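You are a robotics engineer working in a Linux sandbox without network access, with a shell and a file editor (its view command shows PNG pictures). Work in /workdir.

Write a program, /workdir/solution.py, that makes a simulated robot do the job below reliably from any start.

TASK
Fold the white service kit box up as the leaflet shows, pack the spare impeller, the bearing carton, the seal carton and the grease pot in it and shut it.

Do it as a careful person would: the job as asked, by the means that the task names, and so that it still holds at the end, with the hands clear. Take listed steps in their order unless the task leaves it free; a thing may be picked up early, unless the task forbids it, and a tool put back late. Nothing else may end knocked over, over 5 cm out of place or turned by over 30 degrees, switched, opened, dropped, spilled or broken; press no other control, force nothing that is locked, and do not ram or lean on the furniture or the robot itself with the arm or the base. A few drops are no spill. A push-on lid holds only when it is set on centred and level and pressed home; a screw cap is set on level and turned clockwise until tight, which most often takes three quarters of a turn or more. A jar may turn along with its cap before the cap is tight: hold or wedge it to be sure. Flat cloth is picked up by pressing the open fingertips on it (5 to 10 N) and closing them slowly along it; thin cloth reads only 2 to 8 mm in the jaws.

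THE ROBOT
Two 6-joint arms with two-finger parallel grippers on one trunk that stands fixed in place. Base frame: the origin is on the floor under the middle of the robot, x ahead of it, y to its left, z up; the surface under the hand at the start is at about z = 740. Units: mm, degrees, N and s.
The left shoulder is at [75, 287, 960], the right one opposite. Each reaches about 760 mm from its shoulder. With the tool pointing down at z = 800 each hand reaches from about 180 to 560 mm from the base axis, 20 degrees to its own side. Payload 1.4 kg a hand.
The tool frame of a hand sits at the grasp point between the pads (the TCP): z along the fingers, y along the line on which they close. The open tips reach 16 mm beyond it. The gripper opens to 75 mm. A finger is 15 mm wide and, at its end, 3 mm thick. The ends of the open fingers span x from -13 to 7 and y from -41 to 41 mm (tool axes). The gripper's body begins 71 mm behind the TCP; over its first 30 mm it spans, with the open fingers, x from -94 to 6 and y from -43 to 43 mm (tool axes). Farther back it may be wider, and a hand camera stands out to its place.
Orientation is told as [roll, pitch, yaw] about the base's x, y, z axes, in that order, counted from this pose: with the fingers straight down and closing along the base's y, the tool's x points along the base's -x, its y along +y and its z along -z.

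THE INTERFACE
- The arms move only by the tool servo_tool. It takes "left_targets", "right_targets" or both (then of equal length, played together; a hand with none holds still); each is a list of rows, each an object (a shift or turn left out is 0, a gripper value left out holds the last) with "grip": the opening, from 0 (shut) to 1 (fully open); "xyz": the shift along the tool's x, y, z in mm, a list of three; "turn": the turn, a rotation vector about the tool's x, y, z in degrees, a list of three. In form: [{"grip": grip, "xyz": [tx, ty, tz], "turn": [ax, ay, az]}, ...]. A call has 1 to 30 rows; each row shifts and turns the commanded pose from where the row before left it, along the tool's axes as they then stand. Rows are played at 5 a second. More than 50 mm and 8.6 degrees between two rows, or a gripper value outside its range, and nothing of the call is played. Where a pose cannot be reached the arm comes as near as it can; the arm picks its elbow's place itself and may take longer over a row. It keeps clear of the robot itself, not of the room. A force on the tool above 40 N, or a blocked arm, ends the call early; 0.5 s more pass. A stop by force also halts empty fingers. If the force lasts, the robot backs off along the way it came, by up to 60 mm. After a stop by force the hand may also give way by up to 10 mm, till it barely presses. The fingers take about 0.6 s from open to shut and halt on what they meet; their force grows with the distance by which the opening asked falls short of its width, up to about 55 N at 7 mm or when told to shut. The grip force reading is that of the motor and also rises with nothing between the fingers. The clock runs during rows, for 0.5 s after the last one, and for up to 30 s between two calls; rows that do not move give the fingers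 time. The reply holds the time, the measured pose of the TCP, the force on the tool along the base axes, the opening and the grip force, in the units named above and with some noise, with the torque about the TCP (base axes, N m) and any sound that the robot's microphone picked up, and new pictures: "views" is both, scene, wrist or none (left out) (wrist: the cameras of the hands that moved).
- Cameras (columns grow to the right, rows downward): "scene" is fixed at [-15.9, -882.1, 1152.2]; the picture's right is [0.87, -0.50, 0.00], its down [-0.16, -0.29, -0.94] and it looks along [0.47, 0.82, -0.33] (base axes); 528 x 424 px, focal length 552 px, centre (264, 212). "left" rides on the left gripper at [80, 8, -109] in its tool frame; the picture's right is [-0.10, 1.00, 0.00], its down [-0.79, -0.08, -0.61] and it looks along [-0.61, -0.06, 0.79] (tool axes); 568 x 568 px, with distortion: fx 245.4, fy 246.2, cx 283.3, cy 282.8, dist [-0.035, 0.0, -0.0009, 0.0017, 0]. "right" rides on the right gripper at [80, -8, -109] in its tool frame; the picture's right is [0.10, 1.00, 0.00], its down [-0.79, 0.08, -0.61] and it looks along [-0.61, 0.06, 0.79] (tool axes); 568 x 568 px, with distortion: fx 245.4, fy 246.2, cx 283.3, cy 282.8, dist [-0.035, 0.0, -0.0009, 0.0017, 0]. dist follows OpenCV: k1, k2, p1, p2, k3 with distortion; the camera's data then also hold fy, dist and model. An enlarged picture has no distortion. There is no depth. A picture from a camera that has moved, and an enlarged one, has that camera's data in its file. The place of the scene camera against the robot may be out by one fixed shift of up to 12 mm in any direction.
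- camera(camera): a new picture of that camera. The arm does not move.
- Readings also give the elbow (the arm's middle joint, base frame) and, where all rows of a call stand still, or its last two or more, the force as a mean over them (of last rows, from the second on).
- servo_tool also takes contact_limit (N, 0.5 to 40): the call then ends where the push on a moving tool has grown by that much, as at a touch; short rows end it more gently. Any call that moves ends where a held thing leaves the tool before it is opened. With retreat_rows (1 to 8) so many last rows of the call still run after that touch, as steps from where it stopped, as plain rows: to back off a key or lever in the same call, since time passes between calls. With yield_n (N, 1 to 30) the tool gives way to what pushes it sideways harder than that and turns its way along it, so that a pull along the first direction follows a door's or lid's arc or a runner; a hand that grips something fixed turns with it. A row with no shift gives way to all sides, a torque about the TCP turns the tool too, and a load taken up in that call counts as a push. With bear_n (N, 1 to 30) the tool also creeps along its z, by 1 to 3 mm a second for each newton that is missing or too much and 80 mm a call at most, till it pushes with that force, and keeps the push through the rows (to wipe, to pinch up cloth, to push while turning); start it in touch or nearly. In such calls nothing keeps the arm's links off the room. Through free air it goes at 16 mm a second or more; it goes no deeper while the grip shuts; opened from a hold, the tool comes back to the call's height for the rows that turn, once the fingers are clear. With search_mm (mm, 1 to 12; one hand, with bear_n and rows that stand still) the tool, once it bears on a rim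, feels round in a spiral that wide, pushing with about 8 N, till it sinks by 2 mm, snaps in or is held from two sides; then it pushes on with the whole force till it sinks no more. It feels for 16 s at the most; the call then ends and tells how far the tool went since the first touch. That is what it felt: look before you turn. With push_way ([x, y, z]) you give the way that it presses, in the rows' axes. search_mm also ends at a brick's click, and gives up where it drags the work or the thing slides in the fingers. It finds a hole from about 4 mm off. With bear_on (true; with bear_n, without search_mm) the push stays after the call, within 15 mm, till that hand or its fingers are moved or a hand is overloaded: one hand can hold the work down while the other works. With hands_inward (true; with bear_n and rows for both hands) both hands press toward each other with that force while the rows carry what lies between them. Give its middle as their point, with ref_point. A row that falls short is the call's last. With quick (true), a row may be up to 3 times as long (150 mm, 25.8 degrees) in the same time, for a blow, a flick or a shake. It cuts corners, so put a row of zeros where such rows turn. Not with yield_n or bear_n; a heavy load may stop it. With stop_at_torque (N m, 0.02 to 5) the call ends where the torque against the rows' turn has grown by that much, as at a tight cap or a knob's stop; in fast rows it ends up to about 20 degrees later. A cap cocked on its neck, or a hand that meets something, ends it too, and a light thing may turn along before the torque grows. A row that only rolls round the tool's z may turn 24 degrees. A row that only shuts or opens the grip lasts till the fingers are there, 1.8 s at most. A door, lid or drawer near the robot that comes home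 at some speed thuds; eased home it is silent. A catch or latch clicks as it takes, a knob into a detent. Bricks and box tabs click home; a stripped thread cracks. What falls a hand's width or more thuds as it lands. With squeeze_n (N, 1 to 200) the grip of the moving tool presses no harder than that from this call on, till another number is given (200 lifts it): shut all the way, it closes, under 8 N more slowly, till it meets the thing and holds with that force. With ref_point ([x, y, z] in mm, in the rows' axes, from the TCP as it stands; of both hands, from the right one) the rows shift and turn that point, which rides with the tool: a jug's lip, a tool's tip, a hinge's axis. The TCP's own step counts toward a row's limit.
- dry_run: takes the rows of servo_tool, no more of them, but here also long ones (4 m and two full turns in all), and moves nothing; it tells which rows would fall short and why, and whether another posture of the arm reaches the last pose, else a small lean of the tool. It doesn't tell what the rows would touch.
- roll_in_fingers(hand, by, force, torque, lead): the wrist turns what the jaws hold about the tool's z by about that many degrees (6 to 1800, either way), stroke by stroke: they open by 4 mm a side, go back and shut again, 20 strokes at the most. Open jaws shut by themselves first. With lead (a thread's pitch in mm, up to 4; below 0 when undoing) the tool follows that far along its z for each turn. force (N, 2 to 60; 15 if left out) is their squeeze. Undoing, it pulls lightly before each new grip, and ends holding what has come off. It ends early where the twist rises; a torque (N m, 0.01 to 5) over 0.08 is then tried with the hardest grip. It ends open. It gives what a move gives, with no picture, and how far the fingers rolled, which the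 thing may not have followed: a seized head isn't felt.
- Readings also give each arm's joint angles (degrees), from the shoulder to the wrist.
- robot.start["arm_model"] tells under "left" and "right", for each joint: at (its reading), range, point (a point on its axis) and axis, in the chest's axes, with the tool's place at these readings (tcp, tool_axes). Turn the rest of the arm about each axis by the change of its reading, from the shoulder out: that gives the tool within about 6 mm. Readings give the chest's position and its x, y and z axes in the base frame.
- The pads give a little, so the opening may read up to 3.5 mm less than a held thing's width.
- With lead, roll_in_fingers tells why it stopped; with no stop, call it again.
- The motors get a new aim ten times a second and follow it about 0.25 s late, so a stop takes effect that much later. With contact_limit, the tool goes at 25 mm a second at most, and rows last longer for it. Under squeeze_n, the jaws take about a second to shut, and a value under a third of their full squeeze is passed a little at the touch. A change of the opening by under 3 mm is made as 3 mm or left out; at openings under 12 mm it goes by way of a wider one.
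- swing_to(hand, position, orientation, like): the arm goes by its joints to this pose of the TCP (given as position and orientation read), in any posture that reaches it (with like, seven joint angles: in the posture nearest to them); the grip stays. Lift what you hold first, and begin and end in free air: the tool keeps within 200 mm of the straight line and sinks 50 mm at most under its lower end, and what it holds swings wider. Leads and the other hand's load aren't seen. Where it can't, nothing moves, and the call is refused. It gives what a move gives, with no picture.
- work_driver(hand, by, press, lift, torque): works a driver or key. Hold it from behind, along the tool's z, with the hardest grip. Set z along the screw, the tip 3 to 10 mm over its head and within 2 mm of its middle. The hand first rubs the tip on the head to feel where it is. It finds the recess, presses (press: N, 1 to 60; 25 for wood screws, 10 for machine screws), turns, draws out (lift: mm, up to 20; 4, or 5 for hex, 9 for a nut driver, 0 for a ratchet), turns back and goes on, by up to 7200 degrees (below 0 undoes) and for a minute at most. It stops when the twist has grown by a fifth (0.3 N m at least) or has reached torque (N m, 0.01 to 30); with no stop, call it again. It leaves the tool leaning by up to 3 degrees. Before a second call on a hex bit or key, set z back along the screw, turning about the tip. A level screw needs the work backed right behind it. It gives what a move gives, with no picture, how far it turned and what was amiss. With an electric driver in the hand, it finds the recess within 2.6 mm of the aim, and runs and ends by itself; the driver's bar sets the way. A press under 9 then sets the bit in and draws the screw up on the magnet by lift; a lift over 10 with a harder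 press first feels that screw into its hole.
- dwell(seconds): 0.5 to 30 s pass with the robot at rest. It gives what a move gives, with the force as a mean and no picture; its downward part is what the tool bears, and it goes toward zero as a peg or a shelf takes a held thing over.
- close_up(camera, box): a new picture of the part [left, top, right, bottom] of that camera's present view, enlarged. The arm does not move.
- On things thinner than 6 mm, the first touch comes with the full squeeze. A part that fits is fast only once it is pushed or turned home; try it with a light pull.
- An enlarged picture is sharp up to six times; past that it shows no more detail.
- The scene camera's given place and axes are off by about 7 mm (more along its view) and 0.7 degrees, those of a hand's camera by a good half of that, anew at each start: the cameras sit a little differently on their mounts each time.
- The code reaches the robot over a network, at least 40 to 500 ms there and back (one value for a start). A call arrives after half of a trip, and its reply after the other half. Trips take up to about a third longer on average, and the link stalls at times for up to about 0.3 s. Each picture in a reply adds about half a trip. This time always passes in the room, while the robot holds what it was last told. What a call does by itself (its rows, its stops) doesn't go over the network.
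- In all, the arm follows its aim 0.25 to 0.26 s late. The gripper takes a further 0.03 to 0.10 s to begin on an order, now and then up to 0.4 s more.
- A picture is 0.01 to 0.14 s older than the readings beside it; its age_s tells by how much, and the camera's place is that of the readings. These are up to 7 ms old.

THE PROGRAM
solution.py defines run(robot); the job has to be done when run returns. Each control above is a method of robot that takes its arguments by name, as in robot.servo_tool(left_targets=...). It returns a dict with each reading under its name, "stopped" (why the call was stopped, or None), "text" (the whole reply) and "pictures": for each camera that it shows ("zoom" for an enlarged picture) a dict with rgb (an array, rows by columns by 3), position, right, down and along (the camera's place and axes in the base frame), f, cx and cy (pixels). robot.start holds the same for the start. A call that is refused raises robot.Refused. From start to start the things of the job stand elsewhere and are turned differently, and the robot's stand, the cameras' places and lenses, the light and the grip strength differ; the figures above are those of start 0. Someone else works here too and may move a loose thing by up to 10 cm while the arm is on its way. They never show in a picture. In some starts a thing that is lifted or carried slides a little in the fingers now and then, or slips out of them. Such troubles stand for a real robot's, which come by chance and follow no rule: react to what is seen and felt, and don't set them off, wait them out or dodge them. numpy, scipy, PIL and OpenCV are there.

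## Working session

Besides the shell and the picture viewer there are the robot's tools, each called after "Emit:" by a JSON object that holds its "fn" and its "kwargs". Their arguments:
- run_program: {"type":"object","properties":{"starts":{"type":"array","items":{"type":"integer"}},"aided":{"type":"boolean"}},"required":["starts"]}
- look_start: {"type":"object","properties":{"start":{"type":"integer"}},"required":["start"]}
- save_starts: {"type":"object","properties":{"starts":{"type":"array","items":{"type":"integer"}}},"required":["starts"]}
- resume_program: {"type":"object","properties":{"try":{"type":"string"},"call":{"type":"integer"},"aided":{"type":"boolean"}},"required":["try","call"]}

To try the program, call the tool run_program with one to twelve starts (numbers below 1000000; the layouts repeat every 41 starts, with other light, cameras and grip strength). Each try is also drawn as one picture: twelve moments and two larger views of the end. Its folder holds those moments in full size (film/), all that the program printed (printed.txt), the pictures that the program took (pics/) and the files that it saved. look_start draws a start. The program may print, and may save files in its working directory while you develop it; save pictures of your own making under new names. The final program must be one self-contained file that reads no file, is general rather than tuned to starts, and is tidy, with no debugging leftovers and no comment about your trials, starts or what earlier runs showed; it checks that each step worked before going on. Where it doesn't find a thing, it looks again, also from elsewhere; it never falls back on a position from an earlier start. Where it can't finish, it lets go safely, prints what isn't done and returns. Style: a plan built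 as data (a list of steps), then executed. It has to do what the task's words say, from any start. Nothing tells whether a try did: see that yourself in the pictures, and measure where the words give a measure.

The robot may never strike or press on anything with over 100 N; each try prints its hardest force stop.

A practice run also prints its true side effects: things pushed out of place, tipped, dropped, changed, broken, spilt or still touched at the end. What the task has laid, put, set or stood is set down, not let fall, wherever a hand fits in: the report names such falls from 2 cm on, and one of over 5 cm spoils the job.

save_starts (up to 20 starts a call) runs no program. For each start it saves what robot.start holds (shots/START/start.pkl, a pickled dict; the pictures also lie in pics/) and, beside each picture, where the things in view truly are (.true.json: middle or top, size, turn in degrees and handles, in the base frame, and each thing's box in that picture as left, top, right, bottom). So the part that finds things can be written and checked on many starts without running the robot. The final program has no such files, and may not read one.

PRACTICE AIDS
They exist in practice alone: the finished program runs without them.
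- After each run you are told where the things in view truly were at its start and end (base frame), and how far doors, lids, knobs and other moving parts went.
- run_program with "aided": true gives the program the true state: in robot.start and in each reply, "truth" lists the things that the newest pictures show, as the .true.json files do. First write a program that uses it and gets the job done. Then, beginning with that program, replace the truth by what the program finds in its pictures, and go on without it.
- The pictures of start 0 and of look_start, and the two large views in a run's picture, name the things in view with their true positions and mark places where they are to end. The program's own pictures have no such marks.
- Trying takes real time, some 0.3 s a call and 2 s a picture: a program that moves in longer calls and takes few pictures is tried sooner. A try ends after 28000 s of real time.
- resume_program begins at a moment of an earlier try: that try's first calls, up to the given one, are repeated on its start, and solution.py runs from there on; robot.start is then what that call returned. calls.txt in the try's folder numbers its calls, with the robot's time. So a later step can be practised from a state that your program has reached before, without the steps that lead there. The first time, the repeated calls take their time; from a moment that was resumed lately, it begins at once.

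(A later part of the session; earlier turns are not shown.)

```bash
cd /workdir && sed -n 365,380p src/p1_geometry.py && sed -n 1,122p src/p3_motion.py
```

```text
    def first_hit(self, eye, points):
        """For each ray from the eye, where it meets a panel: 1 is at the point, inf is never."""
        start, ray = (eye - self.shifts)[:, None] @ self.turns, (points - eye) @ self.turns
        t = (CARD / 2 - start[..., 2]) / np.where(abs(ray[..., 2]) < 1e-6, 1e-6, ray[..., 2])
        return np.where((self.beyond_rims(start + ray * t[..., None]) <= 0) & (t > 0), t, np.inf).min(0)

    def distances(self, points):
        """Distance of each point from each panel."""
        local = (points - self.shifts[:, None]) @ self.turns
        return np.hypot(np.maximum(self.beyond_rims(local), 0), local[..., 2] - CARD / 2) - CARD / 2


# --------------------------------------------------------------------------- moving

@dataclass
class Aim:
    """A wish for one hand: its point `at` (tool frame) is at p and exerts this force and torque."""
    p: np.ndarray
    axes: np.ndarray
    opening: float
    at: np.ndarray = field(default_factory=lambda: TIP * Z)
    force: np.ndarray = field(default_factory=lambda: np.zeros(3))
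    torque: np.ndarray = field(default_factory=lambda: np.zeros(3))
    bite: float = 0.0       # the fingers are told to close this much farther than `opening`
    shape: dict = field(default_factory=dict)       # the creases' angles expected by then
    touching: tuple = ()    # the panels that the fingers may touch
    item: Item = None       # the thing that the fingers are after

    @property
    def tcp(self):
        return self.p - self.axes @ self.at

    def shifted(self, by):
        return replace(self, p=self.p + by)

    def eased(self):
        return replace(self, force=np.zeros(3), torque=np.zeros(3))

    def backed(self, by):
        """The same pose drawn back along the fingers, without force."""
        return self.eased().shifted(-by * self.axes[:, 2])

    def toward(self, other, share):
        def mix(name):
            return getattr(self, name) + (getattr(other, name) - getattr(self, name)) * share
        axes = self.axes @ spin(rotvec(self.axes.T @ other.axes) * share)
        return Aim(mix("p"), axes, mix("opening"), mix("at"), mix("force"), mix("torque"), mix("bite"))


def other(hand):
    return HANDS[1 - HANDS.index(hand)]


def soft_min(margins):
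    return -6 * np.log(np.exp(-np.fromiter(margins, float) / 6).sum())


class Rig:
    """The robot with what is believed about it: moves are wished in true coordinates."""

    def __init__(self, robot):
        self.robot, self.reply, self.belief = robot, robot.start, Belief()
        self.command, self.wished, self.heading, self.aim, self.grip = {}, {}, {}, {}, {}
        self.bench, self.items = None, deepcopy(KIT)
        self.held = {}          # by hand, the aim at which it took the thing that it holds
        self.rehearsing = False
        self.heard = ""
        self.adrift = set()     # hands whose commanded pose is known only roughly
        for hand in HANDS:
            self.forget_command(hand)
            self.grip[hand] = FULL_OPENING
        self.first = {}         # the cameras' first views, which tell how each sits and tints
        for camera, picture in robot.start["pictures"].items():
            self.first[camera] = self.view(camera, picture=picture)

    @property
    def box(self):
        return self.belief.box

    # readings

    def read_pose(self, hand):
        angles = Rotation.from_euler("xyz", self.reply[hand + "_orientation"], degrees=True)
        return np.array(self.reply[hand + "_position"], float), angles.as_matrix() @ DOWN

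    def opening(self, hand):
        return self.reply[hand + "_gripper_width"]

    def felt(self, hand):
        """The force with which the tool pushes on its surroundings."""
        return -np.array(self.reply[hand + "_wrist_force"], float)

    def link_angles(self, hand):
        """The joint readings corrected for flex and backlash."""
        q = joints_for(hand, *self.read_pose(hand))
        links, lead = chain(hand, q), joints_for(hand, *self.command[hand]) - q
        band = friction(links)[0]
        load = weight_torque(links) - (lead - np.clip(lead, -band, band)) * STIFFNESS
        return q + FLEX * load - BACKLASH * np.clip(lead / 0.3, -1, 1)

    def pose(self, hand):
        return self.belief.true_pose(hand, self.link_angles(hand))

    def where(self, hand, at=None):
        p, axes = self.pose(hand)
        return p + axes @ (self.aim[hand].at if at is None else at)

    def here(self, hand):
        """An aim for the pose that the hand has now, without any force."""
        return Aim(self.where(hand), self.pose(hand)[1], self.opening(hand), self.aim[hand].at, bite=self.aim[hand].bite)

    def capsules(self, hand):
        return arm_capsules(hand, self.link_angles(hand) + self.belief.x[SLOT[hand]][:6], self.opening(hand))

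    # pictures

    def view(self, camera, window=None, picture=None):
        """A picture, or an enlarged part of one, with its camera's true pose."""
        if picture is None and window is None:
            picture = self.robot.camera(camera=camera)["pictures"][camera]
        elif picture is None:
            picture = self.robot.close_up(camera=camera, box=[int(c) for c in window])["pictures"]["zoom"]
        view = View(picture)
        p, axes = (np.zeros(3), np.eye(3)) if camera == "scene" else self.read_pose(camera)
        q = None if camera == "scene" else self.link_angles(camera)
        view.source = camera, q, (axes.T @ (view.eye - p), axes.T @ view.axes)
        view.eye, view.axes = self.belief.camera(*view.source, self.belief.x)
        view.table = self.first[camera].table if camera in self.first else view.table_tints()
        view.mark_arms(*(np.concatenate(part) for part in zip(*map(self.capsules, HANDS))))
        return view

    def close_view(self, hand, points, spare):
```

```bash
cd /workdir && cat src/p2_sight.py
```

```text
# --------------------------------------------------------------------------- seeing

def rim_samples():
    """Points along the panels' rims: place, outward normal, panel and whether the rim is cut."""
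    rims = []
    for i, panel in enumerate(PANELS):
        for k, (a, b) in enumerate(zip(panel.corners, np.roll(panel.corners, -1, 0))):
            rims.append((a, b, panel.normals[k], i, k not in panel.creases))
    for s in (-1, 1):
        rims.append(([36 * s, -79, CARD / 2], [70 * s, -79, CARD / 2], -Y, 0, True))
    samples = []
    for a, b, normal, i, cut in rims:
        a, b = np.array(a, float), np.array(b, float)
        count = int((norm(b - a) - 3) / 5)
        for t in (np.arange(count) + 0.8) / (count + 0.6):
            p = a + (b - a) * t
            on_tab = PANELS[i].name == "inner wall" and p[1] < -192 and 33 < abs(p[0]) < 73
            if not on_tab:
                samples.append((p, normal, i, cut))
    return [np.array(column) for column in zip(*samples)]


def lineage():
    """For each panel, the creases that move it."""
    table = np.zeros((len(PANELS), len(PANELS)), bool)
    for i, panel in enumerate(PANELS[1:], 1):
        table[i] = table[INDEX[panel.parent]]
        table[i, i] = True
    return table


RIM, RIM_NORMAL, RIM_PANEL, RIM_CUT = rim_samples()
MOVED_BY = lineage()


def tints(rgb):
    """Colours as red against green, blue against green and brightness, in logarithms."""
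    red, green, blue = np.moveaxis(np.log(rgb + 6), -1, 0)
    return np.stack([red - green, blue - green, (red + green + blue) / 3], -1)


COLOURS = {     # tests on a pixel's tints, counted from those of the table
    "table": lambda red, blue, light: (abs(red) < 0.08) & (abs(blue) < 0.08) & (abs(light + 0.12) < 0.58),
    "card": lambda red, blue, light: (abs(red - 0.17) < 0.15) & (abs(blue + 0.19) < 0.17) & (red - blue > 0.15) & (light > -0.2),
    "black": lambda red, blue, light: (light + blue - red < -0.75) & (abs(red - 0.1) < 0.25) & (blue > -0.4),
    "green": lambda red, blue, light: (red < -0.2) & (blue < -0.25),
    "orange": lambda red, blue, light: (red > 0.4) & (blue < -0.5),
    "red": lambda red, blue, light: (red > 0.5) & (blue > -0.4)}


class View:
    """A picture with its camera's place."""

    def __init__(self, picture):
        self.rgb = np.asarray(picture["rgb"], np.float32)
        self.eye = np.array(picture["position"], float)
        self.axes = np.c_[picture["right"], picture["down"], picture["along"]]
        self.focal = np.array([picture["f"], picture.get("fy", picture["f"])])
        self.centre = np.array([picture["cx"], picture["cy"]])
        self.dist = picture.get("dist", [0] * 5)
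        self.size = np.array(self.rgb.shape[1::-1])
        self.arms = None        # the pixels that the arms may cover
        self.source = None      # the camera's name, the link angles and the camera's stated mount
        self.table = None       # the table's tints in this camera
        self.masks = {}

    def mask(self, colour):
        if colour not in self.masks:
            shades = tints(cv2.GaussianBlur(self.rgb, (0, 0), 0.8)) - self.table
            self.masks.update({name: test(*np.moveaxis(shades, -1, 0)) for name, test in COLOURS.items()})
        return self.masks[colour]

    def at(self, image, points):
        """An image's values where these points show, and 0 where they don't."""
        pixels = np.clip(self.project(points) + 0.5, 0, self.size - 1).astype(int)
        return image[pixels[..., 1], pixels[..., 0]] * self.shows(points)

    def table_tints(self):
        """The table is the bluest large thing ahead of the robot."""
        points = grid(range(340, 700, 10), range(-500, 500, 10), TABLE)
        rgb = np.stack([self.at(self.rgb[..., k], points).ravel() for k in range(3)], 1)
        shades = tints(rgb[rgb.max(1) > 80])
        blue = shades[:, 1] - shades[:, 0]
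        return np.median(shades[(blue >= np.percentile(blue, 70)) & (blue <= np.percentile(blue, 95))], 0)

    def project(self, points):
        d = (points - self.eye) @ self.axes
        x, y = np.moveaxis(d[..., :2] / np.maximum(d[..., 2:], 1), -1, 0)
        k1, k2, p1, p2, _ = self.dist
        rr = np.minimum(x * x + y * y, 4)
        gain = 1 + k1 * rr + k2 * rr * rr
        bent = [x * gain + 2 * p1 * x * y + p2 * (rr + 2 * x * x), y * gain + p1 * (rr + 2 * y * y) + 2 * p2 * x * y]
        return np.stack(bent, -1) * self.focal + self.centre

    def rays(self, pixels):
        matrix = np.array([[self.focal[0], 0, self.centre[0]], [0, self.focal[1], self.centre[1]], [0, 0, 1]])
        xy = cv2.undistortPoints(np.array(pixels, float).reshape(-1, 1, 2), matrix, np.array(self.dist, float))[:, 0]
        return np.c_[xy, np.ones(len(xy))] @ self.axes.T

    def on_level(self, pixels, z):
        rays = self.rays(pixels)
        return self.eye + rays * ((z - self.eye[2]) / rays[:, 2:])

    def shows(self, points, border=0):
        d, pixels = points - self.eye, self.project(points)
        ahead = d @ self.axes[:, 2] > np.maximum(20, 0.5 * norm(d))
        return ahead & (pixels > border).all(-1) & (pixels < self.size - 1 - border).all(-1)

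    def mark_arms(self, segments, radii, cell=8):
        pixels = grid(*(np.arange(cell / 2, size + cell / 2, cell) for size in self.size[::-1]), 0)[..., 1::-1]
        rays = unit(self.rays(pixels))
        lengths = (self.eye[2] - TABLE) / np.maximum(-rays[:, 2:], 0.25)
        ends = self.eye + np.stack([35 * rays, lengths * rays], 1)
        covered = (segment_gaps(ends[:, None], segments) < radii + 4).any(1).reshape(pixels.shape[:2])
        self.arms = covered.repeat(cell, 0).repeat(cell, 1)[:self.size[1], :self.size[0]]

    def window(self, points, spare):
        """The square part of the picture that shows these points with some mm to spare."""
        pixels = np.clip(self.project(points[:, None] + spare * np.r_[np.eye(3), -np.eye(3)]).reshape(-1, 2), 0, self.size)
        width = np.clip(np.ptp(pixels, axis=0).max(), 95, self.size.min())
        corner = np.clip((pixels.min(0) + pixels.max(0) - width) / 2, 0, self.size - width)
        return [*corner, *corner + width]


def search_box(views, box, xs, ys, yaws):
    """The place, among these, at which the box's shape covers the most card and the least table."""
    flat = grid(range(-168, 169, 24), range(-216, 370, 24), CARD / 2).reshape(-1, 3)
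    gaps = Box((0, 0, 0), 0 * box.angles).distances(flat + TABLE * Z)
    inside = np.array([box.point(p, PANELS[i].name) for p, i in zip(flat, gaps.argmin(0))])[gaps.min(0) < 0]
    around = box.point(grid(range(-180, 181, 20), range(-230, 380, 20), 0).reshape(-1, 3))
    around = around[abs(box.distances(around).min(0) - 20) < 12]
    places = grid(xs, ys, yaws).reshape(-1, 3)
    scores = np.zeros(len(places))
    for view in views:
        evidence = cv2.GaussianBlur(view.mask("card") - view.mask("table").astype(np.float32), (0, 0), 2)
        bare = around[np.isinf(box.first_hit(view.eye, around))]
        local, signs = box.local(np.r_[inside, bare]), np.r_[np.ones(len(inside)), -2 * np.ones(len(bare))]
        for yaw in yaws:
            chosen = places[:, 2] == yaw
            points = local @ turn(Z, yaw).T + (places[chosen] * [1, 1, 0] + TABLE * Z)[:, None]
            scores[chosen] += view.at(evidence, points) @ signs
    return places[scores.argmax()]


def find_box(views, box, yaws, reach=220):
    """The box's rough place, from a coarse search and a finer one."""
    steps = np.arange(-reach, reach + 1, 20)
    x, y, yaw = search_box(views, box, box.place[0] + steps, box.place[1] + steps, yaws)
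    steps = np.arange(-4, 5)
    return search_box(views, box, x + 5 * steps, y + 5 * steps, yaw + 1.5 * steps)


def bare_table(views, points):
    """Whether any of the views shows the table at these points."""
    return np.any([view.at(view.mask("table"), points) for view in views], 0)


def find_bench(views, box):
    """Find the table's near edge and the leaflet's foot where the bare table ends."""
    cell = 4
    points = grid(np.arange(100, 1000, cell), np.arange(-640, 641, cell), TABLE)
    blank = box.distances(points.reshape(-1, 3)).min(0).reshape(points.shape[:2]) < 8
    bare = bare_table(views, points)
    share = bare[:, abs(points[0, :, 1]) < 480].mean(1)
    edge = max(range(6, 80), key=lambda i: share[i:i + 3].sum() - share[i - 6:i].sum())
    half = LEAFLET_WIDTH / 2
    outside = np.r_[grid((-18, -6), np.linspace(-half, half, 20), 0).reshape(-1, 3),
                    grid((10, 30, 50), (-half - 10, half + 10), 0).reshape(-1, 3)]
    inside = grid((6, 20, 50), np.linspace(8 - half, half - 8, 20), 0).reshape(-1, 3)
    places, best = grid(np.arange(480, 860, cell), np.arange(-300, 301, 10), TABLE).reshape(-1, 3), (-np.inf,)
    for yaw in range(-30, 31, 2):
        cells = ((places[:, None] + np.r_[outside, inside] @ turn(Z, yaw).T - points[0, 0]) / cell + 0.5).astype(int)
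        free = (bare | blank)[np.minimum(cells[..., 0], len(bare) - 1), cells[..., 1]]
        scores = free[:, :len(outside)].sum(1) - free[:, len(outside):].sum(1)
        best = max(best, (scores.max(), *places[scores.argmax(), :2], yaw))
    roomy = cv2.erode(bare.astype(np.uint8), np.ones((21, 21)), borderValue=0)[::6, ::6] > 0
    return Bench(points[edge, 0, 0], np.array(best[1:], float), points[::6, ::6][roomy])


def find_item(views, item, bench):
    """Where the views agree on a patch of the item's colour and size on table or card, or None."""
    cell = 4
    points = grid(np.arange(bench.edge - 60, 900, cell), np.arange(-700, 701, cell), TABLE + (item.foot + item.height) / 2)
    distance = norm(grid(range(-14, 15), range(-14, 15), 0)) * cell
    disc, ring = (part / part.sum() for part in (distance < 0.45 * item.width, abs(distance - item.width / 2 - 22) < 6))
    scores = 0
    for view in views:
        own, table, card = (view.at(view.mask(colour) & ~view.arms, points).astype(np.float32) for colour in (item.colour, "table", "card"))
        patch = np.maximum(cv2.filter2D(own, -1, disc - 1.5 * ring), 0)
        scores += patch * cv2.filter2D(table + card, -1, ring) - 0.5 * cv2.filter2D(table, -1, disc)
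    scores[bench.leaflet_room(points) < 0] = 0
    return points.reshape(-1, 3)[scores.argmax()] * [1, 1, 0] + TABLE * Z if scores.max() > 0.15 else None


def fit_item(view, item):
    """Fit an item's outline to the patch of its colour near where it should be; None if that fails."""
    scale = view.focal[0] / norm(item.place - view.eye)
    patch = (view.mask(item.colour) & ~view.arms).astype(np.uint8)
    patch = cv2.morphologyEx(patch, cv2.MORPH_OPEN, np.ones((int(scale) + 1,) * 2))
    count, labels, stats, middles = cv2.connectedComponentsWithStats(cv2.dilate(patch, np.ones((int(10 * scale),) * 2)))
    off = norm(middles - view.project(item.place + Z * item.height / 2)) / scale
    near = [k for k in range(1, count) if off[k] < 45 and stats[k, cv2.CC_STAT_AREA] > (20 * scale) ** 2]
    if not near:
        return None
    pixels = np.argwhere(np.isin(labels, near) & (patch > 0))[:, ::-1]
    ways = np.array([(cosd(a), sind(a)) for a in range(0, 360, 10)])
    extents = (pixels @ ways.T).max(0)

    def placed(x):
        return replace(item, place=np.array([x[0], x[1], item.place[2]]), yaw=x[2])

    def misses(x):
        return ((view.project(placed(x).corners()) @ ways.T).max(0) - extents) / scale - x[3]

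    middle = view.on_level(pixels.mean(0), item.place[2] + item.height / 2)[0]
    fit = min((least_squares(misses, [*middle[:2], yaw, 0], loss="soft_l1") for yaw in (1, 31, 61)), key=lambda fit: fit.cost)
    return placed(fit.x) if abs(fit.x[3]) < 3.5 and np.std(fit.fun) < 2.5 else None


def visible_rims(view, box, chosen):
    """Those of the chosen rim points that should show as a step from bright card to something darker."""
    index = np.flatnonzero(chosen)
    panels, cut = RIM_PANEL[index], RIM_CUT[index]
    turns = box.turns[panels]
    points = np.einsum("nij,nj->ni", turns, RIM[index]) + box.shifts[panels]
    out, up = np.einsum("nij,nj->ni", turns, RIM_NORMAL[index]), turns[:, :, 2]
    sight = unit(view.eye - points)
    facing = (sight * up).sum(1)
    points = points + up * np.sign(facing)[:, None] * CARD / 2
    distance = norm(view.eye - points)
    seen = view.shows(points, 8) & (abs(facing) > 0.17) & ~view.at(view.arms, points)
    seen &= box.first_hit(view.eye, points - 2 * out) > 1 - 2 / distance
    dark_edge = cut & ((sight * out).sum(1) * CARD * view.focal[0] / distance > 0.9)
    beyond = points + 3.5 * unit(out - sight * (sight * out).sum(1)[:, None])
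    seen &= dark_edge | np.isinf(box.first_hit(view.eye, beyond)) | (cut & (panels == 0))
    return index[seen], points[seen], out[seen], cross(up, out)[seen]


def rim_steps(view, points, out, along, reach):
    """Look across each rim for the step: pixel normal, offset of the step and its strength."""
    pixels = view.project(points)
    tangent = unit(view.project(points + along) - pixels)
    normal = tangent[:, ::-1] * [1, -1]
    normal *= np.sign(((view.project(points + out) - pixels) * normal).sum(1))[:, None]
    if not hasattr(view, "red"):
        view.red = gaussian_filter(view.rgb[..., 0], 0.6)
        view.bright = max(np.percentile(view.red, 97), 120)
    span = int(np.ceil(reach.max())) + 2
    offsets = np.arange(-2 * span, 2 * span + 1) / 2
    spots = pixels[:, None] + normal[:, None] * offsets[None, :, None]
    red = map_coordinates(view.red, [spots[..., 1], spots[..., 0]], order=1, mode="nearest")
    inner, offsets = red[:, :-4], offsets[2:-2]
    step = (inner - red[:, 4:]) / (inner + 20) * (inner > 0.55 * view.bright)
    best = (np.minimum(step, 0.3 + 0.1 * step) * np.exp(-(offsets / reach[:, None]) ** 2)
            * (abs(offsets) <= reach[:, None])).argmax(1)
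    rows = np.arange(len(best))
    for _ in range(2):
        best = np.clip(best, 1, len(offsets) - 2)
        best = best - 1 + np.stack([step[rows, best + k] for k in (-1, 0, 1)]).argmax(0)
    best = np.clip(best, 1, len(offsets) - 2)
    a, b, c = (step[rows, best + k] for k in (-1, 0, 1))
    return normal, offsets[best] + np.clip(0.25 * (a - c) / (a - 2 * b + c - 1e-6), -0.5, 0.5), b


def moved_rims(creases):
    return MOVED_BY[:, [INDEX[name] for name in creases]].any(1)[RIM_PANEL]


def rim_score(views, box, creases):
    """How well the rims that these creases move match the pictures."""
    score = 0.0
    for view in views:
        index, points, out, along = visible_rims(view, box, moved_rims(creases))
        if len(index):
            reach = np.maximum(2, 2.2 * view.focal[0] / norm(points - view.eye))
            _, offset, strength = rim_steps(view, points, out, along, reach)
            score += ((strength > 0.1) * (1 - 0.3 * abs(offset) / reach) - 0.35).sum()
            score -= view.at(view.mask("table"), points - 6 * out).sum()
    return score


def find_shape(views, boxes, creases):
    """Starting from each of these shapes, turn crease after crease to where the most rim shows."""
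    found = []
    for box in boxes:
        for coarse in (True, False):
            for name in sorted(creases, key=INDEX.get):
                angles = np.arange(0, 121, 3) if coarse else box.angle(name) + np.arange(-6, 6.1, 1.5)
                box = max((box.folded({name: angle}) for angle in angles),
                          key=lambda bent: rim_score(views, bent, [name]) - 0.03 * abs(bent.angle(name) - box.angle(name)))
        found.append(box)
    return max(found, key=lambda box: rim_score(views, box, creases))


ARM_SPREAD = [0.6, 0.7, 0.8, 1.8, 1.5, 2.8,     # joint offsets, degrees
              2, 2, 2, 0.6, 1.2,                # shift and tilt of the shoulder
              3, 3, 3.5, 0.3, 0.3, 0.3]         # shift and turn of the camera on its mount
SLOT = {"left": slice(0, 17), "right": slice(17, 34), "scene": slice(34, 40)}
PLACE, ANGLES = slice(40, 43), slice(43, 43 + len(PANELS))
SILHOUETTE_TIP = np.array([3.7, FULL_OPENING / 2 + 2.5, TIP])


class Belief:
    """A Kalman filter over the errors of the arms and cameras and the state of the box."""

    def __init__(self):
        self.x = np.zeros(ANGLES.stop)
        self.cov = np.diag(np.r_[ARM_SPREAD * 2, [9] * 3, [0.7] * 3, [8, 8, 3], [0.03] * len(PANELS)] ** 2)

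    @property
    def box(self):
        return Box(self.x[PLACE], self.x[ANGLES])

    def loosen(self, index, value, spread):
        if value is not None:
            self.x[index] = value
        self.cov[index, :] = self.cov[:, index] = 0
        self.cov[index, index] = spread ** 2

    def expect(self, name, angle, spread):
        self.loosen(ANGLES.start + INDEX[name], angle, spread)

    def nudged(self, shift, yaw):
        """The box may have slid by about this much."""
        self.cov[PLACE, PLACE] += np.diag([shift, shift, yaw]) ** 2

    def true_pose(self, hand, q, x=None):
        """Where the tool is when the links stand at the angles q, offsets aside."""
        errors = (self.x if x is None else x)[SLOT[hand]]
        p, axes = chain(hand, q + errors[:6])[:2]
        tilt = spin([*errors[9:11], 0])
        return shoulder(hand) + errors[6:9] + tilt @ (p - shoulder(hand)), tilt @ axes

    def link_angles(self, hand, p, axes):
        """The inverse of true_pose."""
        errors = self.x[SLOT[hand]]
        tilt = spin([*errors[9:11], 0]).T
        return joints_for(hand, shoulder(hand) + tilt @ (p - shoulder(hand) - errors[6:9]), tilt @ axes) - errors[:6]

    def camera(self, name, q, mount, x):
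        """A camera's true place and axes; mount is its stated pose on the tool or in the room."""
        errors = x[SLOT[name]][-6:]
        p, axes = (np.zeros(3), np.eye(3)) if name == "scene" else self.true_pose(name, q, x)
        return p + axes @ (mount[0] + errors[:3]), axes @ spin(errors[3:]) @ mount[1]

    def absorb(self, jacobian, prior, change, information):
        """Take in a fit whose parameters had this prior covariance and moved by `change`."""
        gain = self.cov @ jacobian.T
        self.x += gain @ np.linalg.solve(prior, change)
        self.cov -= gain @ np.linalg.solve(np.eye(len(prior)) + information @ prior, information) @ gain.T
        self.cov = (self.cov + self.cov.T) / 2

    def see_fingers(self, view):
        """The two open fingertips in the hand's own picture tell how its camera sits."""
        hand, _, mount = view.source
        dark = cv2.morphologyEx((view.rgb.max(2) < 100).astype(np.uint8), cv2.MORPH_OPEN, np.ones((5, 5)))
        labels = cv2.connectedComponents(dark)[1]
        local = copy(view)

        def pixels(x):
            errors = x[SLOT[hand]][-6:]
            local.eye, local.axes = mount[0] + errors[:3], spin(errors[3:]) @ mount[1]
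            return local.project(SILHOUETTE_TIP * [[1, -1, 1], [1, 1, 1]]).ravel()

        found, middle = [], view.size[0] // 2
        for half, left in ((labels[:, :middle], 0), (labels[:, middle:], middle)):
            root = half[-5][half[-5] > 0]
            if not len(root):
                return False
            rows, columns = np.nonzero(half == np.bincount(root).argmax())
            found += [columns[rows <= rows.min() + 4].mean() + left, rows.min() - 0.5]
        miss = found - pixels(self.x)
        jacobian = np.array([pixels(self.x + 0.01 * e) - pixels(self.x) for e in np.eye(len(self.x))]).T * 100
        total = jacobian @ self.cov @ jacobian.T + np.eye(4) * 1.5 ** 2
        if miss @ np.linalg.solve(total, miss) > 25:
            return False
        gain = self.cov @ jacobian.T @ np.linalg.inv(total)
        self.x += gain @ miss
        self.cov -= gain @ jacobian @ self.cov
        return True

    def see_box(self, view, unsure=()):
        """Fit the box's rims to a picture, but for those that unsure creases move.

        Returns the share of them that was found, or None if hardly any is in view."""
        name, q, mount = view.source
        eye, axes = self.camera(name, q, mount, self.x)
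        jacobian = np.zeros((9 + len(PANELS), len(self.x)))
        jacobian[6:, PLACE.start:] = np.eye(3 + len(PANELS))
        for i in range(SLOT[name].start, SLOT[name].stop):
            moved = self.camera(name, q, mount, self.x + 0.01 * np.eye(len(self.x))[i])
            jacobian[:6, i] = np.r_[moved[0] - eye, rotvec(moved[1] @ axes.T)] * 100
        noise = np.r_[[0.5] * 3, [0.12] * 3, [0.02] * 3, [0.02] * len(PANELS)] ** 2
        prior = jacobian @ self.cov @ jacobian.T + np.diag(noise)
        start = np.r_[np.zeros(6), self.x[PLACE.start:]]
        y, spread, inverse = start.copy(), prior, np.linalg.inv(prior)
        for share in (0.3, 0.4, 0.5, 0.6, 1, 1, 1):
            view.eye, view.axes = eye + y[:3], spin(y[3:6]) @ axes
            box = Box(y[6:9], y[9:])
            index, points, out, along = visible_rims(view, box, ~moved_rims(unsure))
            if len(index) < 12:
                return None
            pixels = view.project(points)
            gradient = np.stack([view.project(points + 0.1 * e) - pixels for e in np.eye(3)], -1) * 10
            motion = np.einsum("nij,nkj->nki", gradient, self.rim_motion(view, box, index, points))
            tangent = unit(view.project(points + along) - pixels)
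            across = np.einsum("nki,ni->nk", motion, tangent[:, ::-1] * [1, -1])
            doubt = np.sqrt(np.einsum("nk,kl,nl->n", across, spread, across))
            scale = np.maximum(norm(gradient[:, 0]), 1)
            normal, offset, strength = rim_steps(view, points, out, along, np.clip(2.5 * doubt + 1.5 * scale, 3, 45))
            across = np.einsum("nki,ni->nk", motion, normal)
            sigma = scale * np.where(RIM_CUT[index], 0.9, 2.5)
            move = np.zeros(len(y))
            for width in (3, 1.5, 0.8, 0.5, 0.4):
                miss = (offset - across @ move) / (0.5 * sigma + 0.5 * doubt * max(width - 0.5, 0))
                weight = (strength > 0.1) / sigma ** 2 / (1 + miss ** 2) ** 2
                information = across.T @ (across * weight[:, None])
                move = np.linalg.solve(information + inverse, across.T @ (weight * offset) + inverse @ (start - y))
            y += move
            spread = (1 - share) ** 2 * spread + np.linalg.inv(information + inverse)
        good = (strength > 0.1) & (abs(offset - across @ move) < 0.9 * sigma)
        view.marks = points, good
        if good.sum() >= max(12, 0.45 * len(good)):
            self.absorb(jacobian, prior, y - start, information)
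        return good.mean()

    @staticmethod
    def rim_motion(view, box, index, points):
        """How rim points move against the camera with each parameter of the fit."""
        count, degree = len(points), np.pi / 180
        hinges = np.array([box.point(panel.hinge, panel.name) for panel in PANELS])
        axes = np.array([box.way(panel.axis, panel.name) for panel in PANELS])
        return np.concatenate([
            np.broadcast_to(-np.eye(3), (count, 3, 3)),
            -cross(np.eye(3)[None], (points - view.eye)[:, None]) * degree,
            np.broadcast_to(np.eye(3)[:2], (count, 2, 3)),
            cross(Z, points - box.origin)[:, None] * degree,
            cross(axes[None], points[:, None] - hinges) * degree * MOVED_BY[RIM_PANEL[index]][..., None]], 1)
```

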